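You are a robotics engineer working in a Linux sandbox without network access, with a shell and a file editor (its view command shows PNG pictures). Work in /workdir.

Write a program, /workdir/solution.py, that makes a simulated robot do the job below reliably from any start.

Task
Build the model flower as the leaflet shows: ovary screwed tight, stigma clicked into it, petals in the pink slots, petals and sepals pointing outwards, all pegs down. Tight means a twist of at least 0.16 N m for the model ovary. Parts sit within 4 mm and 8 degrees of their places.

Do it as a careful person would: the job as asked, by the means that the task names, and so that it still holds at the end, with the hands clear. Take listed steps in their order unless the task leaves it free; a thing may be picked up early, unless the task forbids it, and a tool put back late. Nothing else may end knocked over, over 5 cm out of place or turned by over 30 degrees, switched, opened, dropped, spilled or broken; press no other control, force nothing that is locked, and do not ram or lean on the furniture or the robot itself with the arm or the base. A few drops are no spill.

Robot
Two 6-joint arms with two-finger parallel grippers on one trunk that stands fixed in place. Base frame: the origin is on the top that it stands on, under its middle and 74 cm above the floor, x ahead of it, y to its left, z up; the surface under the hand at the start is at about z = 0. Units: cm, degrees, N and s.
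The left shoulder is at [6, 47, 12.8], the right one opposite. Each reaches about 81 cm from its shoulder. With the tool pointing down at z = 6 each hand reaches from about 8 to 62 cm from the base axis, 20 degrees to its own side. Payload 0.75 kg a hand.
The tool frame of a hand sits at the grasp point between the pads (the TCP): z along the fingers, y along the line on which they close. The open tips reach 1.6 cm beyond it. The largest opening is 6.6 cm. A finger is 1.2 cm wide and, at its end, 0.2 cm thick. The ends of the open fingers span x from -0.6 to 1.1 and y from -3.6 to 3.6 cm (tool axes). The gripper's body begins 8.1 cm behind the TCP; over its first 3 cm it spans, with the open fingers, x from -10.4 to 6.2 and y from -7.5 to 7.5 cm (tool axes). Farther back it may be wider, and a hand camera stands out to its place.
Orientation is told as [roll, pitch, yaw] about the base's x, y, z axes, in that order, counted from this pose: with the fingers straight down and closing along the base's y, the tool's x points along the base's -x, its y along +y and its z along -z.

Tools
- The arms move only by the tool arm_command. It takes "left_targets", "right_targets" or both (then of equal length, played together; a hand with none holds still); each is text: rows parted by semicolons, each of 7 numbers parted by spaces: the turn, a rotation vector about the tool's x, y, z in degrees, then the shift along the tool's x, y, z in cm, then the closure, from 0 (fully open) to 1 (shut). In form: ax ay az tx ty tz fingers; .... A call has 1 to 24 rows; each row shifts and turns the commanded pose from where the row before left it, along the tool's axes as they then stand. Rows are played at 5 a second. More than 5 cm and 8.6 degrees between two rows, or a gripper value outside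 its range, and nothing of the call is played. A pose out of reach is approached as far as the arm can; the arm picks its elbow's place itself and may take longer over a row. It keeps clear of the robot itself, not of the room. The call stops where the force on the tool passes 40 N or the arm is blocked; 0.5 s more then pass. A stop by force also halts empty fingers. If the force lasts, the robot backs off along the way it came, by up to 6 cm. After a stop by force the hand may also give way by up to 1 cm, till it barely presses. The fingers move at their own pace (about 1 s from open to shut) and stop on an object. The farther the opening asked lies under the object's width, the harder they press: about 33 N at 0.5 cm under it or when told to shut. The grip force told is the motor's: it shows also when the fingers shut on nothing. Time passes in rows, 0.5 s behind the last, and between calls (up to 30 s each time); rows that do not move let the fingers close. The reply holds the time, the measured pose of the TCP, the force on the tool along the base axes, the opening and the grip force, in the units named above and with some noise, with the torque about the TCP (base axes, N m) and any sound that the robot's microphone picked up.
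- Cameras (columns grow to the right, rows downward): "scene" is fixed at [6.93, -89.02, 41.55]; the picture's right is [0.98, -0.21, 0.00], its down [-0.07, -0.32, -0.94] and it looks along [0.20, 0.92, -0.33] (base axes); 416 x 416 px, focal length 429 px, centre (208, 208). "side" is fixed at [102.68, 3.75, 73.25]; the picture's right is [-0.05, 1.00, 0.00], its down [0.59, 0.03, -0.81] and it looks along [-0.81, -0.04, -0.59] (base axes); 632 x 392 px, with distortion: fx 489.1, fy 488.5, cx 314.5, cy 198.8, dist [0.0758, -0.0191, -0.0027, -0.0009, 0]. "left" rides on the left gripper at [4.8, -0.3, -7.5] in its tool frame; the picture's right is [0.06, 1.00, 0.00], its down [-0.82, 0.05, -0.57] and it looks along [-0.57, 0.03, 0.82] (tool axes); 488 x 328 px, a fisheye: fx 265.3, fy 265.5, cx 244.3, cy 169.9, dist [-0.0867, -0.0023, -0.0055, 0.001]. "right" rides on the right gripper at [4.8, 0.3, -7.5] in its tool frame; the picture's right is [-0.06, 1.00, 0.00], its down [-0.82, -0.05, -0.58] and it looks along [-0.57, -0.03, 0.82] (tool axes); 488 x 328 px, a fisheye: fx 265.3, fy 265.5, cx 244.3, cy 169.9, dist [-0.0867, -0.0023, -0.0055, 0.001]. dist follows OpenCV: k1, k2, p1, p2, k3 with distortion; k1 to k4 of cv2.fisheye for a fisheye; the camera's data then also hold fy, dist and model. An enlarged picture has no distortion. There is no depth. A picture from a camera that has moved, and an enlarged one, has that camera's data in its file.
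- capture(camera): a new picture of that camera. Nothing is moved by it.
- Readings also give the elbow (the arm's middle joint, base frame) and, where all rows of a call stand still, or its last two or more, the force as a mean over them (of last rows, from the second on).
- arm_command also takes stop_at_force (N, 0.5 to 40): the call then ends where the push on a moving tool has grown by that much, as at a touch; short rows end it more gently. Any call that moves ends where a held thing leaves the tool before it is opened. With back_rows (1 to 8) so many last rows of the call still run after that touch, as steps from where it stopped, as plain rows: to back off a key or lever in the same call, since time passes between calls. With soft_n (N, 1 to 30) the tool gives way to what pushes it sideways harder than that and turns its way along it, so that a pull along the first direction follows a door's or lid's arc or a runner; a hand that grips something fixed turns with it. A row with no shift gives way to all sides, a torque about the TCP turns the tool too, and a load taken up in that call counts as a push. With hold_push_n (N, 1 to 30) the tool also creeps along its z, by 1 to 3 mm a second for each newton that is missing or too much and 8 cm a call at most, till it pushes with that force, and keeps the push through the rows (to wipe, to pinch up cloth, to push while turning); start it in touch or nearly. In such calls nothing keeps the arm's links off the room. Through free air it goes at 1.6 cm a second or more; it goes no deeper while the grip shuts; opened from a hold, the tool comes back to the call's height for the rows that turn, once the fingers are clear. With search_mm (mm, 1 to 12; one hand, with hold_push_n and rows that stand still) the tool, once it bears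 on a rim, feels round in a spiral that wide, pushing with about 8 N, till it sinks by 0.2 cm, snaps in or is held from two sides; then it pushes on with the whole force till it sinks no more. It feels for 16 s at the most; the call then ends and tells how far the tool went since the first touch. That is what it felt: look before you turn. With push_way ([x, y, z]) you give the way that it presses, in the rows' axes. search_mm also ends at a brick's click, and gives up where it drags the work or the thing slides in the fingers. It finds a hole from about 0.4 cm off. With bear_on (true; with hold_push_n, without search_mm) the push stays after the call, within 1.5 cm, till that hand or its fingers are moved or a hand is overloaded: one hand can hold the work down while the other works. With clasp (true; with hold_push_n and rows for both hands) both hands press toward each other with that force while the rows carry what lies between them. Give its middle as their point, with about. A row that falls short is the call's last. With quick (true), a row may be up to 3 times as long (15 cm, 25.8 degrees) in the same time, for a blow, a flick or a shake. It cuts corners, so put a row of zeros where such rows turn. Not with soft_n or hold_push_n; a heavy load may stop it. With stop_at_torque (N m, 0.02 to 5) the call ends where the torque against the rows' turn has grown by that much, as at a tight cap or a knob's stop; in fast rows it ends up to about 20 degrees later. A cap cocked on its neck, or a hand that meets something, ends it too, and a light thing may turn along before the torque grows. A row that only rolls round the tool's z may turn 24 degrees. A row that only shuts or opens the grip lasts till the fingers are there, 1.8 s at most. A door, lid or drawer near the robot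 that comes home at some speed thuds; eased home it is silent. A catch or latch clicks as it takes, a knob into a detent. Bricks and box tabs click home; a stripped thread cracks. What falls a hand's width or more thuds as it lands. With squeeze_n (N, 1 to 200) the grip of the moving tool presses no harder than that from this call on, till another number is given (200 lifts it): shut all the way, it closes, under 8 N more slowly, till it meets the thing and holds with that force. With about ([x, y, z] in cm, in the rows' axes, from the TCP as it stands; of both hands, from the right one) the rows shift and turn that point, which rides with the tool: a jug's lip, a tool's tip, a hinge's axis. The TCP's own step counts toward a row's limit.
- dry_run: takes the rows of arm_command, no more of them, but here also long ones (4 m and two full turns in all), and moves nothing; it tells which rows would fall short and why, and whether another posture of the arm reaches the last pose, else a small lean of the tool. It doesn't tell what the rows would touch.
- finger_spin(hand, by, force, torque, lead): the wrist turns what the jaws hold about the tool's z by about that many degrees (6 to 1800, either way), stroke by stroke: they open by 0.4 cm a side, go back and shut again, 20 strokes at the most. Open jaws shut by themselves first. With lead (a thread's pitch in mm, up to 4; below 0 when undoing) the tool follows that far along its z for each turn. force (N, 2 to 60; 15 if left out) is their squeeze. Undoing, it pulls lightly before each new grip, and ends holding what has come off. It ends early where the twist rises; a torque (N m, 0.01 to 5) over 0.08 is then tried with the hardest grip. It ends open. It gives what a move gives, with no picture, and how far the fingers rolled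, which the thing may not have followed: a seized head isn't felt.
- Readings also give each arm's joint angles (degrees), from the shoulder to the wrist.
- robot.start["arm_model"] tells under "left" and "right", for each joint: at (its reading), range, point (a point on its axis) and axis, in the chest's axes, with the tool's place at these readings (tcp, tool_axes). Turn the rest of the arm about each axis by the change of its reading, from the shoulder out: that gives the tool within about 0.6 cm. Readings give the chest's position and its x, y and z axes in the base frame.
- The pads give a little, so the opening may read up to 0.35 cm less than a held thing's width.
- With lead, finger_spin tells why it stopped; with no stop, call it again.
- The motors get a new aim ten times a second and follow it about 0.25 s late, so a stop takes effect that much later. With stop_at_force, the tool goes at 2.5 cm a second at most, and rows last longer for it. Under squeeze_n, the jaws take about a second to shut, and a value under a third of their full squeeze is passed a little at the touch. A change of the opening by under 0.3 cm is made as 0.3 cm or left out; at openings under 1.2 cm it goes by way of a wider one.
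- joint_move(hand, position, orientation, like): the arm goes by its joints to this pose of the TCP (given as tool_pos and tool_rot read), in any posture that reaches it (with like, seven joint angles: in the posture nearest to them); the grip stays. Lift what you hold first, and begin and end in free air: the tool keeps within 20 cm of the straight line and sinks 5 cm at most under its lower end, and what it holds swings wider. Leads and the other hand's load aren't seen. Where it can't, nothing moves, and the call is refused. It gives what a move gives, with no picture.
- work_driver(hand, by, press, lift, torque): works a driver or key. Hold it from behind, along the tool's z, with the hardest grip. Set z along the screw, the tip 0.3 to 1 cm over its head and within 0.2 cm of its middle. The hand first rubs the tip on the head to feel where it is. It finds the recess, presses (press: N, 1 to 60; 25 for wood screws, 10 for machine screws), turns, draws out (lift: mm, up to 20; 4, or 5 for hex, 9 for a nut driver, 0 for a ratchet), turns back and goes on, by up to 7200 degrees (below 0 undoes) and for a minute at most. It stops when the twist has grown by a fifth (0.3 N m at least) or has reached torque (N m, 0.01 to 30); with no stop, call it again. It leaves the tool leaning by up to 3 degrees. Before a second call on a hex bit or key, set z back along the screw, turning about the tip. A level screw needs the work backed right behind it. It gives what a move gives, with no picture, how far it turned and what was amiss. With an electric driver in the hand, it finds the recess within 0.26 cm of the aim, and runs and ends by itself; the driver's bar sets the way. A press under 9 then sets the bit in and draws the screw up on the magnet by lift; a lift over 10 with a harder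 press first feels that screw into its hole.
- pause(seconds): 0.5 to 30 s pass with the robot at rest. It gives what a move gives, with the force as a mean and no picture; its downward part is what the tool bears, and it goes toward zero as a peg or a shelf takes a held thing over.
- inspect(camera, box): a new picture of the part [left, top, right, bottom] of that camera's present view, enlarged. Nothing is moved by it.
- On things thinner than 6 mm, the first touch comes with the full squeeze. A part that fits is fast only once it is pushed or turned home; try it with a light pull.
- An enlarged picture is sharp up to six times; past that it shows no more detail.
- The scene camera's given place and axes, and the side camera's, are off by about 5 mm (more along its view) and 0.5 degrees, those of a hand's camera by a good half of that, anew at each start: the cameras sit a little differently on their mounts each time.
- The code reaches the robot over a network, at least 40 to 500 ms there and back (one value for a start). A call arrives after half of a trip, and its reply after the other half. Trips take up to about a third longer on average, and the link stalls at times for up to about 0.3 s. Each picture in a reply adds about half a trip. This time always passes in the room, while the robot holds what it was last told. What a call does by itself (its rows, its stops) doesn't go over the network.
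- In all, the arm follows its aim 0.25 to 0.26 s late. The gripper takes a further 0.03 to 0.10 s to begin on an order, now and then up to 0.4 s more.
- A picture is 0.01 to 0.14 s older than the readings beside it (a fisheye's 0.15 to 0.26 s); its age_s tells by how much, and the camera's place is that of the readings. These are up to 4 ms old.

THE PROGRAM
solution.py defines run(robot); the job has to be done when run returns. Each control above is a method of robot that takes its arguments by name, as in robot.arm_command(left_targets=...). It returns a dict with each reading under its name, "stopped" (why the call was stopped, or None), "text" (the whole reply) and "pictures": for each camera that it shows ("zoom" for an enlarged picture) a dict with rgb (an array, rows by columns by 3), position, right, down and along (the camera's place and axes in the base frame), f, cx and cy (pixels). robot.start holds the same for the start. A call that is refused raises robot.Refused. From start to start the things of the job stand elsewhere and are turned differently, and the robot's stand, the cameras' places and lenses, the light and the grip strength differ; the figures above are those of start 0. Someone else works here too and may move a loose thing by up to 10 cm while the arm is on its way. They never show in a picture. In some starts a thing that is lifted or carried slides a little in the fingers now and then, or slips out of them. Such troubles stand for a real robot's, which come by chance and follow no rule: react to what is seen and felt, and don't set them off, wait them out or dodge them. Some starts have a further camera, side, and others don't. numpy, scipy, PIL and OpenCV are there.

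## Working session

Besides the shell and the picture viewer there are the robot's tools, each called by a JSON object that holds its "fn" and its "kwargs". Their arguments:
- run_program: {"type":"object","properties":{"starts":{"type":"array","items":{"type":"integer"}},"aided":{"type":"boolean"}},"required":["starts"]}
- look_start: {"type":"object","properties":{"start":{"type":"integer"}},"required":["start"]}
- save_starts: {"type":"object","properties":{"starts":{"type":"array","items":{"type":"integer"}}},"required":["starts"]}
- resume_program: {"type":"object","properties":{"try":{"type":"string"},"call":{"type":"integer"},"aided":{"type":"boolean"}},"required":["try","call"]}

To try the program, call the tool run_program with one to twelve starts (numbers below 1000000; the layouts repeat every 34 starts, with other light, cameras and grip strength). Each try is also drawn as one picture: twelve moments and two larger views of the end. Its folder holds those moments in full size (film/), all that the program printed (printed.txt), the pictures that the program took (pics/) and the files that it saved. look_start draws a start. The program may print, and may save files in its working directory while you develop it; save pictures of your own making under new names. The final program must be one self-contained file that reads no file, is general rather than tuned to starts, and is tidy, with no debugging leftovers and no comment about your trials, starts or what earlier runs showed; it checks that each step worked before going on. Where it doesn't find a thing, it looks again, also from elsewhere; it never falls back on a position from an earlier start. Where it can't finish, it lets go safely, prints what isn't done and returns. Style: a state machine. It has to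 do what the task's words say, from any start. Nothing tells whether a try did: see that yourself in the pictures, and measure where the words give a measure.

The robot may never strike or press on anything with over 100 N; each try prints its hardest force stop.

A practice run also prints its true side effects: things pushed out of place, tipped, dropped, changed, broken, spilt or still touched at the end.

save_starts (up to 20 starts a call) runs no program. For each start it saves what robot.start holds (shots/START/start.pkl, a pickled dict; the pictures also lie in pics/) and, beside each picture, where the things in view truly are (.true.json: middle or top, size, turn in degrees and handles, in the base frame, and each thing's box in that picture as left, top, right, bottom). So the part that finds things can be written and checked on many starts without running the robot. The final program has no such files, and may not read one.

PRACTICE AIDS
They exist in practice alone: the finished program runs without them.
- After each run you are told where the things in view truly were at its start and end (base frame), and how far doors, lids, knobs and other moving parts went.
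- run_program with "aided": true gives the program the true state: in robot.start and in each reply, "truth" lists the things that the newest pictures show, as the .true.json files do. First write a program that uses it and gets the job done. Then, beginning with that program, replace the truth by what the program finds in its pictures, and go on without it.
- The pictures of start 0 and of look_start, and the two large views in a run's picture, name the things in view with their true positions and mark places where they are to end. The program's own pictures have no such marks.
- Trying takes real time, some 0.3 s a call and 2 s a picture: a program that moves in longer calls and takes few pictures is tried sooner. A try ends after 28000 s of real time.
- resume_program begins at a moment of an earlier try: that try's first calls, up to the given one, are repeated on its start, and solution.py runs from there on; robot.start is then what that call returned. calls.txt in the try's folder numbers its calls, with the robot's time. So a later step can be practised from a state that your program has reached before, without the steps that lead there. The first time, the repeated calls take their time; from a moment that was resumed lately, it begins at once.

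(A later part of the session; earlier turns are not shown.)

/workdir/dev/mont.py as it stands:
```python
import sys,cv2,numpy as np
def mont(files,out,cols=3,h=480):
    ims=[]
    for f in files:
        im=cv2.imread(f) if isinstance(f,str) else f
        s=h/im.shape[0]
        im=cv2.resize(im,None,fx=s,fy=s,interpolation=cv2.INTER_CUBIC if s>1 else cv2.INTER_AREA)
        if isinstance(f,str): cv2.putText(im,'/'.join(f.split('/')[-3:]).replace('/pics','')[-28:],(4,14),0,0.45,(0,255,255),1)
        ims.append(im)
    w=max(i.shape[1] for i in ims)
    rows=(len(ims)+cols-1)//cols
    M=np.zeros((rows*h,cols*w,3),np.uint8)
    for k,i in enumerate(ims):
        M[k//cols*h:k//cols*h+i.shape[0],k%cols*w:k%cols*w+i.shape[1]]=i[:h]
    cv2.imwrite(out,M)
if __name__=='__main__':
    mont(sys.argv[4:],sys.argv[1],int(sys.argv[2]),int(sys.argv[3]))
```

{"fn": "run_program", "kwargs": {"starts": [5084,5086,5087,5088,5093,5095,5096,5098,5077,5068,5082,5067]}}

```text
start 5084: the program ran to its end; ended at 745 s after 513 calls; force stops 0; side effects: none; picture: runs/056_start5084/film.png
truly, at the start (base frame, cm): flower model stand middle [34.2, -1.6, 6.3], turned 167.0 degrees; model petal middle [21.7, 39.3, 0.5], turned 89.0 degrees; model sepal middle [33.4, -19.3, 2.0], turned -175.0 degrees; model stamen middle [41.5, -21.5, 4.8], turned -90.0 degrees; model petal middle [27.8, 25.1, 2.8], turned -87.0 degrees; model sepal middle [26.1, -26.5, 2.0], turned -90.0 degrees; model stamen middle [41.5, -26.5, 4.8], turned -90.0 degrees; model petal middle [28.3, 16.5, 2.8], turned -87.0 degrees; model sepal middle [12.3, -27.3, 0.9], turned 5.0 degrees; model stamen middle [41.5, -31.5, 4.8], turned -90.0 degrees; model petal middle [38.3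, 34.3, 2.8], turned -87.0 degrees; model sepal middle [26.1, -36.5, 2.0], turned -90.0 degrees; model stamen middle [41.5, -36.5, 4.8], turned -90.0 degrees; model petal middle [38.8, 25.7, 2.8], turned -87.0 degrees; model sepal middle [26.1, -41.5, 2.0], turned -90.0 degrees; model stamen middle [41.5, -41.5, 4.8], turned -90.0 degrees
truly, at the end (base frame, cm): flower model stand middle [34.3, -1.5, 6.3], turned 167.0 degrees; model petal middle [32.3, -10.2, 12.2], turned 167.0 degrees; model sepal middle [28.0, -6.9, 11.4], turned 131.0 degrees; model stamen middle [31.4, 0.2, 14.2], turned 14.0 degrees; model petal middle [30.8, 6.7, 12.2], turned 23.0 degrees; model sepal middle [42.5, -0.8, 11.4], turned -85.0 degrees; model stamen middle [31.8, -3.7, 14.2], turned -3.0 degrees; model petal middle [25.4, -2.3, 12.2], turned 95.0 degrees; model sepal middle [36.2, 6.5, 11.4], turned -13.0 degrees; model stamen middle [35.0, 1.7, 14.2], turned 167.0 degrees; model petal middle [41.0, 4.3, 12.2], turned -49.0 degrees; model sepal middle [27.2, 2.8, 11.4], turned 59.0 degrees; model stamen middle [35.6, -4.5, 14.2], turned 38.0 degrees; model petal middle [41.9, -6.2, 12.2], turned -121.0 degrees; model sepal middle [37.5, -9.2, 11.4], turned -157.0 degrees; model stamen middle [37.6, -1.2, 14.2], turned 82.0 degrees
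the flower is built

start 5086: the program ran to its end; ended at 833 s after 538 calls; force stops 0; side effects: none; picture: runs/056_start5086/film.png
truly, at the start (base frame, cm): flower model stand middle [34.5, -1.0, 6.3], turned -27.0 degrees; model petal middle [21.2, 39.8, 1.4], turned -102.0 degrees; model sepal middle [35.5, -18.4, 2.0], turned -140.0 degrees; model stamen middle [42.4, -21.1, 4.8], turned -90.0 degrees; model petal middle [28.4, 29.9, 2.8], turned -81.0 degrees; model sepal middle [27.0, -26.0, 2.0], turned -90.0 degrees; model stamen middle [42.4, -26.1, 4.8], turned -90.0 degrees; model petal middle [29.7, 21.4, 2.8], turned -81.0 degrees; model sepal middle [8.5, -29.0, 0.9], turned 93.0 degrees; model stamen middle [42.3, -31.1, 4.8], turned -90.0 degrees; model petal middle [38.0, 40.1, 2.8], turned -81.0 degrees; model sepal middle [26.9, -36.0, 2.0], turned -90.0 degrees; model stamen middle [42.3, -36.1, 4.8], turned -90.0 degrees; model petal middle [39.3, 31.6, 2.8], turned -81.0 degrees; model sepal middle [26.9, -41.0, 2.0], turned -90.0 degrees; model stamen middle [42.3, -41.1, 4.8], turned -90.0 degrees
truly, at the end (base frame, cm): flower model stand middle [34.5, -1.1, 6.3], turned -27.0 degrees; model petal middle [38.6, 6.8, 12.2], turned -27.0 degrees; model sepal middle [30.7, -8.5, 11.4], turned 153.0 degrees; model stamen middle [32.9, -4.0, 14.2], turned -179.0 degrees; model petal middle [35.8, -9.9, 12.2], turned -171.0 degrees; model sepal middle [33.2, 7.1, 11.4], turned 9.0 degrees; model stamen middle [36.8, -3.4, 14.2], turned 89.0 degrees; model petal middle [28.2, 5.2, 12.2], turned 45.0 degrees; model sepal middle [41.9, 2.7, 11.4], turned -63.0 degrees; model stamen middle [34.0, 2.2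, 14.2], turned 129.0 degrees; model petal middle [26.5, -5.1, 12.2], turned 117.0 degrees; model sepal middle [26.3, 0.3, 11.4], turned 81.0 degrees; model stamen middle [37.4, 0.4, 14.2], turned 56.0 degrees; model petal middle [43.3, -2.5, 12.2], turned -99.0 degrees; model sepal middle [40.3, -7.0, 11.4], turned -135.0 degrees; model stamen middle [31.2, -0.5, 14.2], turned 67.0 degrees
the flower is built

start 5087: the program ran to its end; ended at 851 s after 527 calls; force stops 0; side effects: none; picture: runs/056_start5087/film.png
truly, at the start (base frame, cm): flower model stand middle [23.5, -0.5, 6.3], turned 100.0 degrees; model petal middle [24.8, 40.5, 1.4], turned -179.0 degrees; model sepal middle [34.5, -19.5, 2.0], turned -159.0 degrees; model stamen middle [41.5, -21.5, 4.8], turned -90.0 degrees; model petal middle [24.7, 29.4, 2.8], turned -93.0 degrees; model sepal middle [25.6, -18.7, 1.9], turned 158.0 degrees; model stamen middle [41.5, -26.5, 4.8], turned -90.0 degrees; model petal middle [24.2, 20.8, 2.8], turned -93.0 degrees; model sepal middle [26.1, -31.5, 2.0], turned -90.0 degrees; model stamen middle [41.5, -31.5, 4.8], turned -90.0 degrees; model petal middle [36.2, 37.4, 2.8], turned -93.0 degrees; model sepal middle [15.2, -32.0, 0.9], turned -70.0 degrees; model stamen middle [41.5, -36.5, 4.8], turned -90.0 degrees; model petal middle [35.7, 28.8, 2.8], turned -93.0 degrees; model sepal middle [22.8, -44.0, 2.0], turned 34.0 degrees; model stamen middle [41.5, -41.5, 4.8], turned -90.0 degrees
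truly, at the end (base frame, cm): flower model stand middle [23.5, -0.5, 6.3], turned 100.0 degrees; model petal middle [22.3, -9.4, 12.2], turned 172.0 degrees; model sepal middle [31.7, 0.9, 11.4], turned -80.0 degrees; model stamen middle [26.8, 0.1, 14.2], turned -140.0 degrees; model petal middle [19.4, 7.4, 12.2], turned 28.0 degrees; model sepal middle [17.7, -6.4, 11.4], turned 136.0 degrees; model stamen middle [20.6, 0.9, 14.2], turned 94.0 degrees; model petal middle [14.7, -2.0, 12.2], turned 100.0 degrees; model sepal middle [24.7, 7.7, 11.4], turned -8.0 degrees; model stamen middle [24.0, 2.8, 14.2], turned -113.0 degrees; model petal middle [29.8, 5.9, 12.2], turned -44.0 degrees; model sepal middle [16.1, 3.2, 11.4], turned 64.0 degrees; model stamen middle [25.1, -3.4, 14.2], turned 179.0 degrees; model petal middle [31.5, -4.5, 12.2], turned -116.0 degrees; model sepal middle [27.4, -7.8, 11.4], turned -152.0 degrees; model stamen middle [21.2, -2.9, 14.2], turned -89.0 degrees
the flower is built

start 5088: the program ran to its end; ended at 818 s after 494 calls; force stops 0; side effects: none; picture: runs/056_start5088/film.png
truly, at the start (base frame, cm): flower model stand middle [28.3, 4.2, 6.3], turned 11.0 degrees; model petal middle [24.2, 37.7, 2.8], turned -91.0 degrees; model sepal middle [23.0, -16.1, 2.0], turned -92.0 degrees; model stamen middle [38.4, -16.5, 4.8], turned -92.0 degrees; model petal middle [24.1, 29.1, 2.8], turned -91.0 degrees; model sepal middle [22.9, -21.1, 2.0], turned -92.0 degrees; model stamen middle [38.3, -21.5, 4.8], turned -92.0 degrees; model petal middle [24.0, 20.5, 2.8], turned -91.0 degrees; model sepal middle [9.3, -30.3, 0.9], turned 101.0 degrees; model stamen middle [38.2, -26.5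, 4.8], turned -92.0 degrees; model petal middle [36.2, 41.2, 1.4], turned -141.0 degrees; model sepal middle [12.7, -22.2, 0.9], turned -104.0 degrees; model stamen middle [38.0, -31.5, 4.8], turned -92.0 degrees; model petal middle [35.1, 29.0, 2.8], turned -91.0 degrees; model sepal middle [21.3, -38.9, 1.9], turned 40.0 degrees; model stamen middle [37.9, -36.5, 4.8], turned -92.0 degrees
truly, at the end (base frame, cm): flower model stand middle [28.4, 4.2, 6.3], turned 11.0 degrees; model petal middle [34.9, -1.9, 12.2], turned -133.0 degrees; model sepal middle [31.8, 11.7, 11.4], turned -25.0 degrees; model stamen middle [31.6, 3.8, 14.2], turned 172.0 degrees; model petal middle [24.6, -3.9, 12.2], turned 155.0 degrees; model sepal middle [21.1, 0.2, 11.4], turned 119.0 degrees; model stamen middle [25.9, 6.4, 14.2], turned 135.0 degrees; model petal middle [26.6, 13.0, 12.2], turned 11.0 degrees; model sepal middle [36.6, 3.2, 11.4], turned -97.0 degrees; model stamen middle [29.0, 1.0, 14.2], turned 174.0 degrees; model petal middle [19.5, 5.3, 12.2], turned 83.0 degrees; model sepal middle [22.3, 9.8, 11.4], turned 47.0 degrees; model stamen middle [29.7, 7.2, 14.2], turned 78.0 degrees; model petal middle [36.1, 8.6, 12.2], turned -61.0 degrees; model sepal middle [30.0, -3.9, 11.4], turned -169.0 degrees; model stamen middle [25.4, 2.6, 14.2], turned 88.0 degrees
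the flower is built

start 5093: the program ran to its end; ended at 725 s after 491 calls; force stops 0; side effects: none; picture: runs/056_start5093/film.png
truly, at the start (base frame, cm): flower model stand middle [36.3, -1.4, 6.3], turned 169.0 degrees; model petal middle [26.6, 37.4, 2.8], turned -91.0 degrees; model sepal middle [26.6, -20.9, 2.0], turned -87.0 degrees; model stamen middle [42.0, -20.3, 4.8], turned -87.0 degrees; model petal middle [26.4, 28.8, 2.8], turned -91.0 degrees; model sepal middle [26.8, -25.9, 2.0], turned -87.0 degrees; model stamen middle [42.2, -25.3, 4.8], turned -87.0 degrees; model petal middle [26.2, 20.3, 2.8], turned -91.0 degrees; model sepal middle [27.0, -30.9, 2.0], turned -87.0 degrees; model stamen middle [42.4, -30.2, 4.8], turned -87.0 degrees; model petal middle [45.3, 40.9, 0.5], turned -154.0 degrees; model sepal middle [10.9, -28.3, 0.9], turned -63.0 degrees; model stamen middle [42.6, -35.2, 4.8], turned -87.0 degrees; model petal middle [37.4, 28.6, 2.8], turned -91.0 degrees; model sepal middle [27.2, -44.1, 1.8], turned 52.0 degrees; model stamen middle [42.9, -40.2, 4.8], turned -87.0 degrees
truly, at the end (base frame, cm): flower model stand middle [36.3, -1.4, 6.3], turned 169.0 degrees; model petal middle [27.5, -2.5, 12.2], turned 97.0 degrees; model sepal middle [39.8, -9.0, 11.4], turned -155.0 degrees; model stamen middle [33.5, 0.2, 14.2], turned 32.0 degrees; model petal middle [42.9, 4.6, 12.2], turned -47.0 degrees; model sepal middle [30.2, -7.1, 11.4], turned 132.0 degrees; model stamen middle [33.9, -3.7, 14.2], turned 76.0 degrees; model petal middle [32.6, 6.7, 12.2], turned 24.0 degrees; model sepal middle [44.6, -0.5, 11.4], turned -84.0 degrees; model stamen middle [37.7, -4.4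, 14.2], turned -91.0 degrees; model petal middle [44.1, -5.9, 12.2], turned -120.0 degrees; model sepal middle [38.0, 6.7, 11.4], turned -11.0 degrees; model stamen middle [39.6, -1.1, 14.2], turned 100.0 degrees; model petal middle [34.6, -10.2, 12.2], turned 169.0 degrees; model sepal middle [29.1, 2.7, 11.4], turned 60.0 degrees; model stamen middle [37.0, 1.8, 14.2], turned 111.0 degrees
the flower is built

start 5095: the program ran to its end; ended at 803 s after 520 calls; force stops 0; side effects: none; picture: runs/056_start5095/film.png
truly, at the start (base frame, cm): flower model stand middle [31.8, -2.9, 6.3], turned 26.0 degrees; model petal middle [21.8, 36.8, 1.4], turned -129.0 degrees; model sepal middle [36.2, -19.4, 2.0], turned -160.0 degrees; model stamen middle [43.7, -21.8, 4.8], turned -92.0 degrees; model petal middle [27.6, 26.0, 2.8], turned -89.0 degrees; model sepal middle [28.1, -26.2, 2.0], turned -92.0 degrees; model stamen middle [43.5, -26.8, 4.8], turned -92.0 degrees; model petal middle [27.8, 17.4, 2.8], turned -89.0 degrees; model sepal middle [27.9, -31.2, 2.0], turned -92.0 degrees; model stamen middle [43.3, -31.8, 4.8], turned -92.0 degrees; model petal middle [38.4, 34.8, 2.8], turned -89.0 degrees; model sepal middle [11.8, -30.5, 0.9], turned -133.0 degrees; model stamen middle [43.1, -36.8, 4.8], turned -92.0 degrees; model petal middle [38.6, 26.2, 2.8], turned -89.0 degrees; model sepal middle [27.5, -41.2, 2.0], turned -92.0 degrees; model stamen middle [42.9, -41.8, 4.8], turned -92.0 degrees
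truly, at the end (base frame, cm): flower model stand middle [31.6, -2.8, 6.3], turned 23.0 degrees; model petal middle [22.7, -3.6, 12.2], turned 95.0 degrees; model sepal middle [25.3, -8.2, 11.4], turned 131.0 degrees; model stamen middle [29.1, -5.0, 14.2], turned -171.0 degrees; model petal middle [39.2, -7.4, 12.2], turned -121.0 degrees; model sepal middle [34.8, -10.4, 11.4], turned -157.0 degrees; model stamen middle [28.7, -1.1, 14.2], turned -48.0 degrees; model petal middle [28.0, 5.5, 12.2], turned 23.0 degrees; model sepal middle [39.8, -2.0, 11.4], turned -85.0 degrees; model stamen middle [34.9, -2.4, 14.2], turned 62.0 degrees; model petal middle [29.6, -11.5, 12.2], turned 167.0 degrees; model sepal middle [33.4, 5.3, 11.4], turned -13.0 degrees; model stamen middle [32.3, 0.5, 14.2], turned 164.0 degrees; model petal middle [38.3, 3.1, 12.2], turned -49.0 degrees; model sepal middle [24.5, 1.5, 11.4], turned 59.0 degrees; model stamen middle [32.9, -5.8, 14.2], turned 5.0 degrees
the flower is built

start 5096: the program ran to its end; ended at 701 s after 501 calls; force stops 0; side effects: none; picture: runs/056_start5096/film.png
truly, at the start (base frame, cm): flower model stand middle [30.0, 0.2, 6.3], turned -62.0 degrees; model petal middle [26.7, 41.9, 1.4], turned 129.0 degrees; model sepal middle [26.3, -21.3, 2.0], turned -85.0 degrees; model stamen middle [41.6, -19.8, 4.8], turned -85.0 degrees; model petal middle [26.7, 30.0, 2.8], turned -94.0 degrees; model sepal middle [26.8, -26.2, 2.0], turned -85.0 degrees; model stamen middle [42.1, -24.8, 4.8], turned -85.0 degrees; model petal middle [26.1, 21.4, 2.8], turned -94.0 degrees; model sepal middle [27.2, -31.2, 2.0], turned -85.0 degrees; model stamen middle [42.6, -29.8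, 4.8], turned -85.0 degrees; model petal middle [38.4, 37.7, 2.8], turned -94.0 degrees; model sepal middle [27.7, -36.2, 2.0], turned -85.0 degrees; model stamen middle [43.0, -34.7, 4.8], turned -85.0 degrees; model petal middle [37.7, 29.2, 2.8], turned -94.0 degrees; model sepal middle [28.2, -41.2, 2.0], turned -85.0 degrees; model stamen middle [43.5, -39.7, 4.8], turned -85.0 degrees
truly, at the end (base frame, cm): flower model stand middle [30.0, 0.2, 6.3], turned -62.0 degrees; model petal middle [36.5, -6.0, 12.2], turned -134.0 degrees; model sepal middle [22.7, -3.7, 11.4], turned 118.0 degrees; model stamen middle [30.6, -3.0, 14.2], turned -134.0 degrees; model petal middle [21.2, 1.5, 12.2], turned 82.0 degrees; model sepal middle [33.6, 7.7, 11.4], turned -26.0 degrees; model stamen middle [33.3, -0.2, 14.2], turned -78.0 degrees; model petal middle [28.4, 9.0, 12.2], turned 10.0 degrees; model sepal middle [38.2, -0.9, 11.4], turned -98.0 degrees; model stamen middle [31.5, 3.2, 14.2], turned 96.0 degrees; model petal middle [37.9, 4.5, 12.2], turned -62.0 degrees; model sepal middle [24.1, 6.0, 11.4], turned 46.0 degrees; model stamen middle [27.1, -1.3, 14.2], turned -130.0 degrees; model petal middle [26.1, -7.8, 12.2], turned 154.0 degrees; model sepal middle [31.5, -7.9, 11.4], turned -170.0 degrees; model stamen middle [27.6, 2.5, 14.2], turned 171.0 degrees
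the flower is built

start 5098: the program ran to its end; ended at 922 s after 612 calls; force stops 0; side effects: none; picture: runs/056_start5098/film.png
truly, at the start (base frame, cm): flower model stand middle [34.6, -7.4, 6.3], turned -168.0 degrees; model petal middle [24.5, 28.3, 2.8], turned -72.0 degrees; model sepal middle [22.1, -24.5, 1.9], turned -64.0 degrees; model stamen middle [41.5, -26.5, 4.8], turned -90.0 degrees; model petal middle [27.1, 20.1, 2.8], turned -72.0 degrees; model sepal middle [26.1, -31.5, 2.0], turned -90.0 degrees; model stamen middle [41.5, -31.5, 4.8], turned -90.0 degrees; model petal middle [29.7, 12.0, 2.8], turned -72.0 degrees; model sepal middle [13.0, -33.2, 0.9], turned 128.0 degrees; model stamen middle [41.5, -36.5, 4.8], turned -90.0 degrees; model petal middle [38.2, 35.5, 1.4], turned -179.0 degrees; model sepal middle [26.1, -41.5, 2.0], turned -90.0 degrees; model stamen middle [41.5, -41.5, 4.8], turned -90.0 degrees; model petal middle [37.6, 23.5, 2.8], turned -72.0 degrees; model sepal middle [26.1, -46.5, 2.0], turned -90.0 degrees; model stamen middle [41.5, -46.5, 4.8], turned -90.0 degrees
truly, at the end (base frame, cm): flower model stand middle [34.6, -7.4, 6.3], turned -169.0 degrees; model petal middle [36.3, -16.2, 12.2], turned -169.0 degrees; model sepal middle [26.3, -6.4, 11.4], turned 83.0 degrees; model stamen middle [37.4, -5.8, 14.2], turned 44.0 degrees; model petal middle [38.3, 0.7, 12.2], turned -25.0 degrees; model sepal middle [41.8, -3.3, 11.4], turned -61.0 degrees; model stamen middle [37.0, -9.6, 14.2], turned -178.0 degrees; model petal middle [26.8, -11.8, 12.2], turned 119.0 degrees; model sepal middle [33.0, 0.7, 11.4], turned 11.0 degrees; model stamen middle [33.9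, -4.1, 14.2], turned 116.0 degrees; model petal middle [43.4, -8.4, 12.2], turned -97.0 degrees; model sepal middle [31.1, -14.9, 11.4], turned 155.0 degrees; model stamen middle [31.3, -7.0, 14.2], turned -127.0 degrees; model petal middle [28.0, -1.3, 12.2], turned 47.0 degrees; model sepal middle [40.7, -13.0, 11.4], turned -133.0 degrees; model stamen middle [33.2, -10.4, 14.2], turned -39.0 degrees
the flower is built

start 5077: the program ran to its end; ended at 742 s after 498 calls; force stops 0; side effects: none; picture: runs/056_start5077/film.png
truly, at the start (base frame, cm): flower model stand middle [29.1, 2.2, 6.3], turned 9.0 degrees; model petal middle [24.5, 42.5, 2.8], turned -99.0 degrees; model sepal middle [21.1, -16.5, 2.0], turned -90.0 degrees; model stamen middle [36.5, -16.5, 4.8], turned -90.0 degrees; model petal middle [23.1, 34.1, 2.8], turned -99.0 degrees; model sepal middle [21.1, -21.5, 2.0], turned -90.0 degrees; model stamen middle [36.5, -21.5, 4.8], turned -90.0 degrees; model petal middle [21.7, 25.6, 2.8], turned -99.0 degrees; model sepal middle [8.2, -26.1, 0.9], turned -154.0 degrees; model stamen middle [36.5, -26.5, 4.8], turned -90.0 degrees; model petal middle [35.3, 40.8, 2.8], turned -99.0 degrees; model sepal middle [21.1, -31.5, 2.0], turned -90.0 degrees; model stamen middle [36.5, -31.5, 4.8], turned -90.0 degrees; model petal middle [33.9, 32.3, 2.8], turned -99.0 degrees; model sepal middle [21.1, -36.5, 2.0], turned -90.0 degrees; model stamen middle [36.5, -36.5, 4.8], turned -90.0 degrees
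truly, at the end (base frame, cm): flower model stand middle [29.1, 2.2, 6.3], turned 9.0 degrees; model petal middle [27.6, 11.0, 12.2], turned 9.0 degrees; model sepal middle [37.3, 0.9, 11.4], turned -99.0 degrees; model stamen middle [29.6, -1.1, 14.2], turned 98.0 degrees; model petal middle [20.3, 3.5, 12.2], turned 81.0 degrees; model sepal middle [23.2, 8.0, 11.4], turned 45.0 degrees; model stamen middle [32.3, 1.7, 14.2], turned -82.0 degrees; model petal middle [25.1, -5.8, 12.2], turned 153.0 degrees; model sepal middle [32.8, 9.6, 11.4], turned -27.0 degrees; model stamen middle [30.6, 5.1, 14.2], turned 168.0 degrees; model petal middle [35.4, -4.1, 12.2], turned -135.0 degrees; model sepal middle [21.7, -1.6, 11.4], turned 117.0 degrees; model stamen middle [26.7, 4.5, 14.2], turned 179.0 degrees; model petal middle [37.0, 6.2, 12.2], turned -63.0 degrees; model sepal middle [30.5, -6.0, 11.4], turned -171.0 degrees; model stamen middle [26.1, 0.6, 14.2], turned -3.0 degrees
the flower is built

start 5068: the program ran to its end; ended at 840 s after 514 calls; force stops 0; side effects: none; picture: runs/056_start5068/film.png
truly, at the start (base frame, cm): flower model stand middle [28.3, 1.1, 6.3], turned -132.0 degrees; model petal middle [27.5, 37.1, 2.8], turned -90.0 degrees; model sepal middle [27.3, -18.6, 2.0], turned -92.0 degrees; model stamen middle [42.7, -19.2, 4.8], turned -92.0 degrees; model petal middle [27.5, 28.5, 2.8], turned -90.0 degrees; model sepal middle [27.2, -23.6, 2.0], turned -92.0 degrees; model stamen middle [42.6, -24.2, 4.8], turned -92.0 degrees; model petal middle [27.5, 19.9, 2.8], turned -90.0 degrees; model sepal middle [18.0, -28.6, 0.9], turned 179.0 degrees; model stamen middle [42.4, -29.2, 4.8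], turned -92.0 degrees; model petal middle [38.5, 37.1, 2.8], turned -90.0 degrees; model sepal middle [26.8, -33.6, 2.0], turned -92.0 degrees; model stamen middle [42.2, -34.2, 4.8], turned -92.0 degrees; model petal middle [38.5, 28.5, 2.8], turned -90.0 degrees; model sepal middle [45.7, -41.2, 1.5], turned 88.0 degrees; model stamen middle [42.0, -39.2, 4.8], turned -92.0 degrees
truly, at the end (base frame, cm): flower model stand middle [28.3, 1.1, 6.3], turned -132.0 degrees; model petal middle [26.4, 9.8, 12.2], turned 12.0 degrees; model sepal middle [36.5, 0.2, 11.4], turned -96.0 degrees; model stamen middle [28.9, -2.1, 14.2], turned 2.0 degrees; model petal middle [19.4, 2.0, 12.2], turned 84.0 degrees; model sepal middle [29.9, -7.0, 11.4], turned -168.0 degrees; model stamen middle [25.4, -0.5, 14.2], turned 178.0 degrees; model petal middle [34.9, -4.9, 12.2], turned -132.0 degrees; model sepal middle [31.7, 8.7, 11.4], turned -24.0 degrees; model stamen middle [31.5, 0.7, 14.2], turned 5.0 degrees; model petal middle [36.0, 5.5, 12.2], turned -60.0 degrees; model sepal middle [22.1, 6.7, 11.4], turned 48.0 degrees; model stamen middle [29.6, 4.1, 14.2], turned -163.0 degrees; model petal middle [24.6, -7.0, 12.2], turned 156.0 degrees; model sepal middle [21.0, -3.0, 11.4], turned 120.0 degrees; model stamen middle [25.8, 3.3, 14.2], turned -168.0 degrees
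interrupted: Stopped('stopped in row 5 (right hand): the held thing left the tool; the commanded pose is now the measured one')
lost a sepal
the flower is built

start 5082: the program ran to its end; ended at 821 s after 505 calls; force stops 0; side effects: none; picture: runs/056_start5082/film.png
truly, at the start (base frame, cm): flower model stand middle [28.2, 6.7, 6.3], turned 126.0 degrees; model petal middle [23.6, 42.9, 2.8], turned -88.0 degrees; model sepal middle [17.7, -13.8, 1.9], turned -96.0 degrees; model stamen middle [36.5, -16.5, 4.8], turned -90.0 degrees; model petal middle [23.8, 34.3, 2.8], turned -88.0 degrees; model sepal middle [21.1, -21.5, 2.0], turned -90.0 degrees; model stamen middle [36.5, -21.5, 4.8], turned -90.0 degrees; model petal middle [24.1, 25.7, 2.8], turned -88.0 degrees; model sepal middle [10.0, -22.6, 0.9], turned -58.0 degrees; model stamen middle [36.5, -26.5, 4.8], turned -90.0 degrees; model petal middle [34.6, 43.2, 2.8], turned -88.0 degrees; model sepal middle [21.1, -31.5, 2.0], turned -90.0 degrees; model stamen middle [36.5, -31.5, 4.8], turned -90.0 degrees; model petal middle [34.8, 34.6, 2.8], turned -88.0 degrees; model sepal middle [21.1, -36.5, 2.0], turned -90.0 degrees; model stamen middle [36.5, -36.5, 4.8], turned -90.0 degrees
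truly, at the end (base frame, cm): flower model stand middle [28.2, 6.7, 6.3], turned 126.0 degrees; model petal middle [20.9, 11.8, 12.2], turned 54.0 degrees; model sepal middle [34.9, 11.6, 11.4], turned -54.0 degrees; model stamen middle [24.9, 6.7, 14.2], turned 15.0 degrees; model petal middle [30.9, 15.2, 12.2], turned -18.0 degrees; model sepal middle [25.6, -1.2, 11.4], turned 162.0 degrees; model stamen middle [30.8, 4.7, 14.2], turned 98.0 degrees; model petal middle [37.1, 6.7, 12.2], turned -90.0 degrees; model sepal middle [25.6, 14.5, 11.4], turned 18.0 degrees; model stamen middle [27.1, 9.8, 14.2], turned 137.0 degrees; model petal middle [21.0, 1.3, 12.2], turned 126.0 degrees; model sepal middle [34.9, 1.8, 11.4], turned -126.0 degrees; model stamen middle [27.2, 3.5, 14.2], turned 88.0 degrees; model petal middle [30.9, -1.8, 12.2], turned -162.0 degrees; model sepal middle [19.9, 6.6, 11.4], turned 90.0 degrees; model stamen middle [30.8, 8.6, 14.2], turned -98.0 degrees
the flower is built

start 5067: the program ran to its end; ended at 802 s after 564 calls; force stops 0; side effects: none; picture: runs/056_start5067/film.png
truly, at the start (base frame, cm): flower model stand middle [34.4, 0.9, 6.3], turned -15.0 degrees; model petal middle [26.2, 39.5, 1.4], turned -174.0 degrees; model sepal middle [30.8, -19.5, 2.0], turned -179.0 degrees; model stamen middle [41.5, -21.5, 4.8], turned -90.0 degrees; model petal middle [27.1, 29.5, 2.8], turned -91.0 degrees; model sepal middle [42.2, -47.6, 1.5], turned -5.0 degrees; model stamen middle [41.5, -26.5, 4.8], turned -90.0 degrees; model petal middle [26.9, 20.9, 2.8], turned -91.0 degrees; model sepal middle [8.2, -30.2, 0.9], turned 92.0 degrees; model stamen middle [41.5, -31.5, 4.8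], turned -90.0 degrees; model petal middle [38.4, 37.8, 2.8], turned -91.0 degrees; model sepal middle [15.9, -36.9, 0.9], turned 102.0 degrees; model stamen middle [41.5, -36.5, 4.8], turned -90.0 degrees; model petal middle [38.1, 29.2, 2.8], turned -91.0 degrees; model sepal middle [22.0, -44.8, 1.9], turned -136.0 degrees; model stamen middle [41.5, -41.5, 4.8], turned -90.0 degrees
truly, at the end (base frame, cm): flower model stand middle [34.4, 0.8, 6.3], turned -17.0 degrees; model petal middle [37.4, -7.6, 12.2], turned -161.0 degrees; model sepal middle [26.2, 0.7, 11.4], turned 91.0 degrees; model stamen middle [33.4, 4.0, 14.2], turned 34.0 degrees; model petal middle [37.1, 9.4, 12.2], turned -17.0 degrees; model sepal middle [41.1, 5.8, 11.4], turned -53.0 degrees; model stamen middle [31.1, 0.8, 14.2], turned 32.0 degrees; model petal middle [27.1, 6.0, 12.2], turned 55.0 degrees; model sepal middle [41.2, -3.9, 11.4], turned -125.0 degrees; model stamen middle [37.2, -1.1, 14.2], turned 130.0 degrees; model petal middle [43.4, 0.9, 12.2], turned -89.0 degrees; model sepal middle [32.0, -7.1, 11.4], turned 163.0 degrees; model stamen middle [33.5, -2.3, 14.2], turned -61.0 degrees; model petal middle [27.3, -4.6, 12.2], turned 127.0 degrees; model sepal middle [31.7, 8.7, 11.4], turned 19.0 degrees; model stamen middle [37.1, 2.8, 14.2], turned 156.0 degrees
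the flower is built
```

```bash
cd /workdir; ls runs/056_start5068 runs/056_start5068/film | head -40; sed -n 95,135p runs/056_start5068/calls.txt | cut -c1-220; ls runs/056_start5068/pics | tail -12
```

```text
runs/056_start5068:
calls.txt
film
film.png
pics
printed.txt
solution.py

runs/056_start5068/film:
00_0s.png
01_27s.png
02_66s.png
03_115s.png
04_150s.png
05_198s.png
06_275s.png
07_343s.png
08_424s.png
09_526s.png
10_722s.png
11_840s.png
95 208.4 s arm_command
96 210.8 s arm_command
97 212.0 s arm_command
98 212.2 s inspect
99 213.4 s joint_move
100 215.9 s arm_command
101 217.9 s arm_command
102 219.0 s arm_command
103 220.3 s arm_command
104 221.5 s arm_command
105 222.6 s arm_command
106 223.8 s arm_command
107 225.7 s arm_command
108 230.5 s arm_command
109 232.9 s arm_command
110 233.1 s inspect
111 234.4 s arm_command
112 236.1 s arm_command
113 237.9 s arm_command
114 239.2 s arm_command
115 241.2 s arm_command
116 241.4 s inspect
117 244.4 s arm_command
118 244.6 s inspect
119 245.8 s joint_move
120 247.8 s arm_command
121 248.0 s inspect
122 249.2 s arm_command
123 251.2 s arm_command
124 252.5 s arm_command
125 253.8 s arm_command
126 254.9 s arm_command
127 256.9 s arm_command
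128 257.1 s inspect
129 261.2 s arm_command
130 261.4 s inspect
131 262.9 s arm_command
132 264.7 s arm_command
133 266.4 s arm_command
134 267.6 s arm_command
135 269.6 s arm_command
549_zoom.json
549_zoom.png
553_zoom.json
553_zoom.png
555_zoom.json
555_zoom.png
557_zoom.json
557_zoom.png
559_zoom.json
559_zoom.png
561_zoom.json
561_zoom.png
```

View /workdir/runs/056_start5068/film.png

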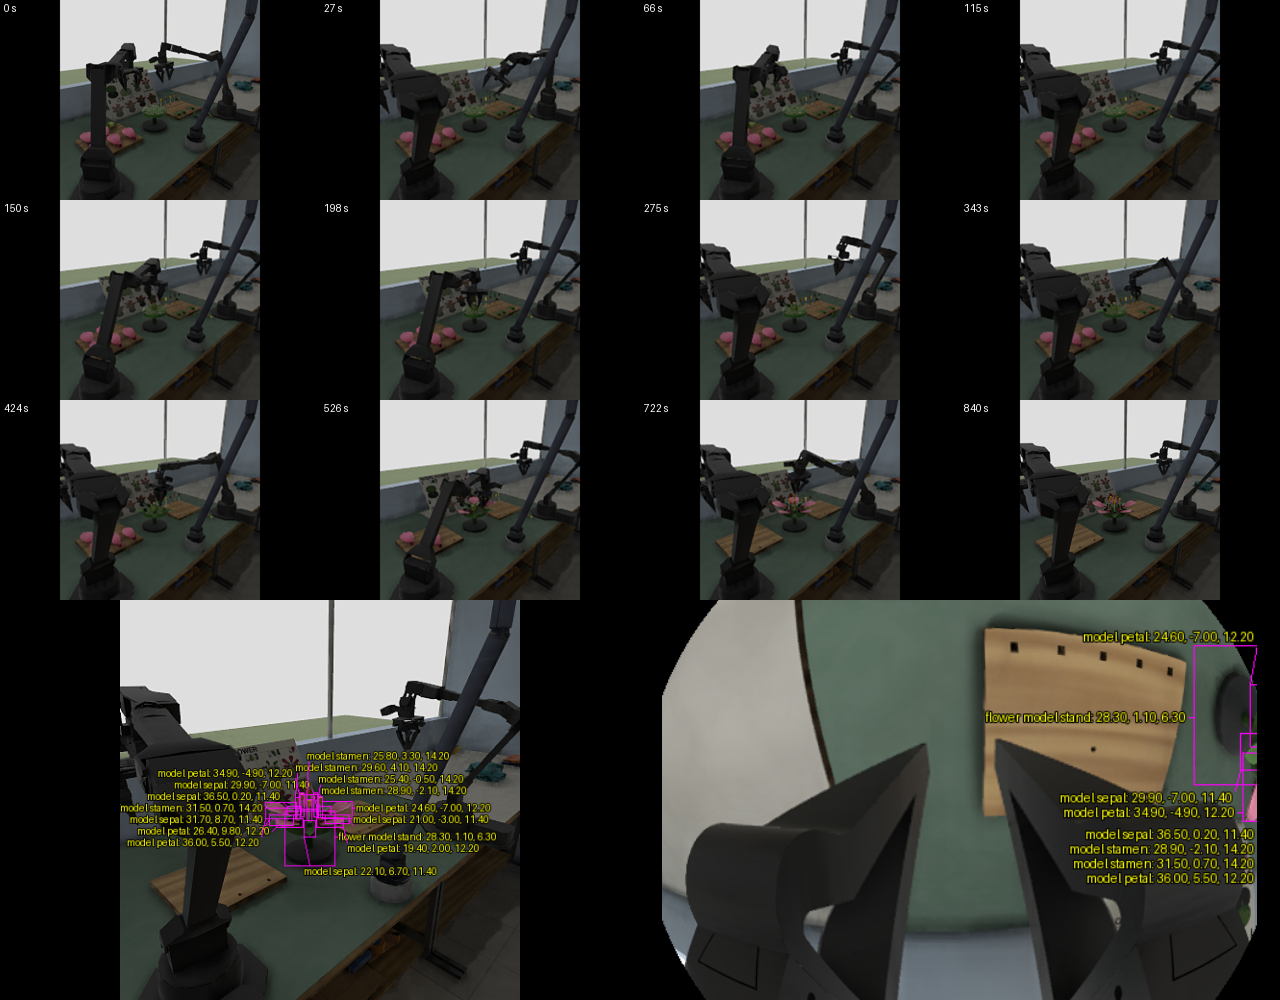

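```bash
cd /workdir; F=""; for s in 5084 5086 5087 5088 5093 5095 5096 5098 5077 5068 5082 5067; do F="$F $(ls runs/056_start$s/pics/*zoom.png | tail -3 | head -1)"; done; python3 dev/mont.py end056 4 400 $F; ls -la view/end056* end056* 2>/dev/null
```

```text
Traceback (most recent call last):
  File "/workdir/dev/mont.py", line 17, in <module>
    mont(sys.argv[4:],sys.argv[1],int(sys.argv[2]),int(sys.argv[3]))
    ~~~~^^^^^^^^^^^^^^^^^^^^^^^^^^^^^^^^^^^^^^^^^^^^^^^^^^^^^^^^^^^^
  File "/workdir/dev/mont.py", line 15, in mont
    cv2.imwrite(out,M)
    ~~~~~~~~~~~^^^^^^^
cv2.error: OpenCV(4.12.0) /io/opencv/modules/imgcodecs/src/loadsave.cpp:1051: error: (-2:Unspecified error) could not find a writer for the specified extension in function 'imwrite_'
```

```bash
cd /workdir; F=""; for s in 5084 5086 5087 5088 5093 5095 5096 5098 5077 5068 5082 5067; do F="$F $(ls runs/056_start$s/pics/*zoom.png | tail -3 | head -1)"; done; python3 dev/mont.py view/end056.png 4 400 $F
```

```text
(no output)
```

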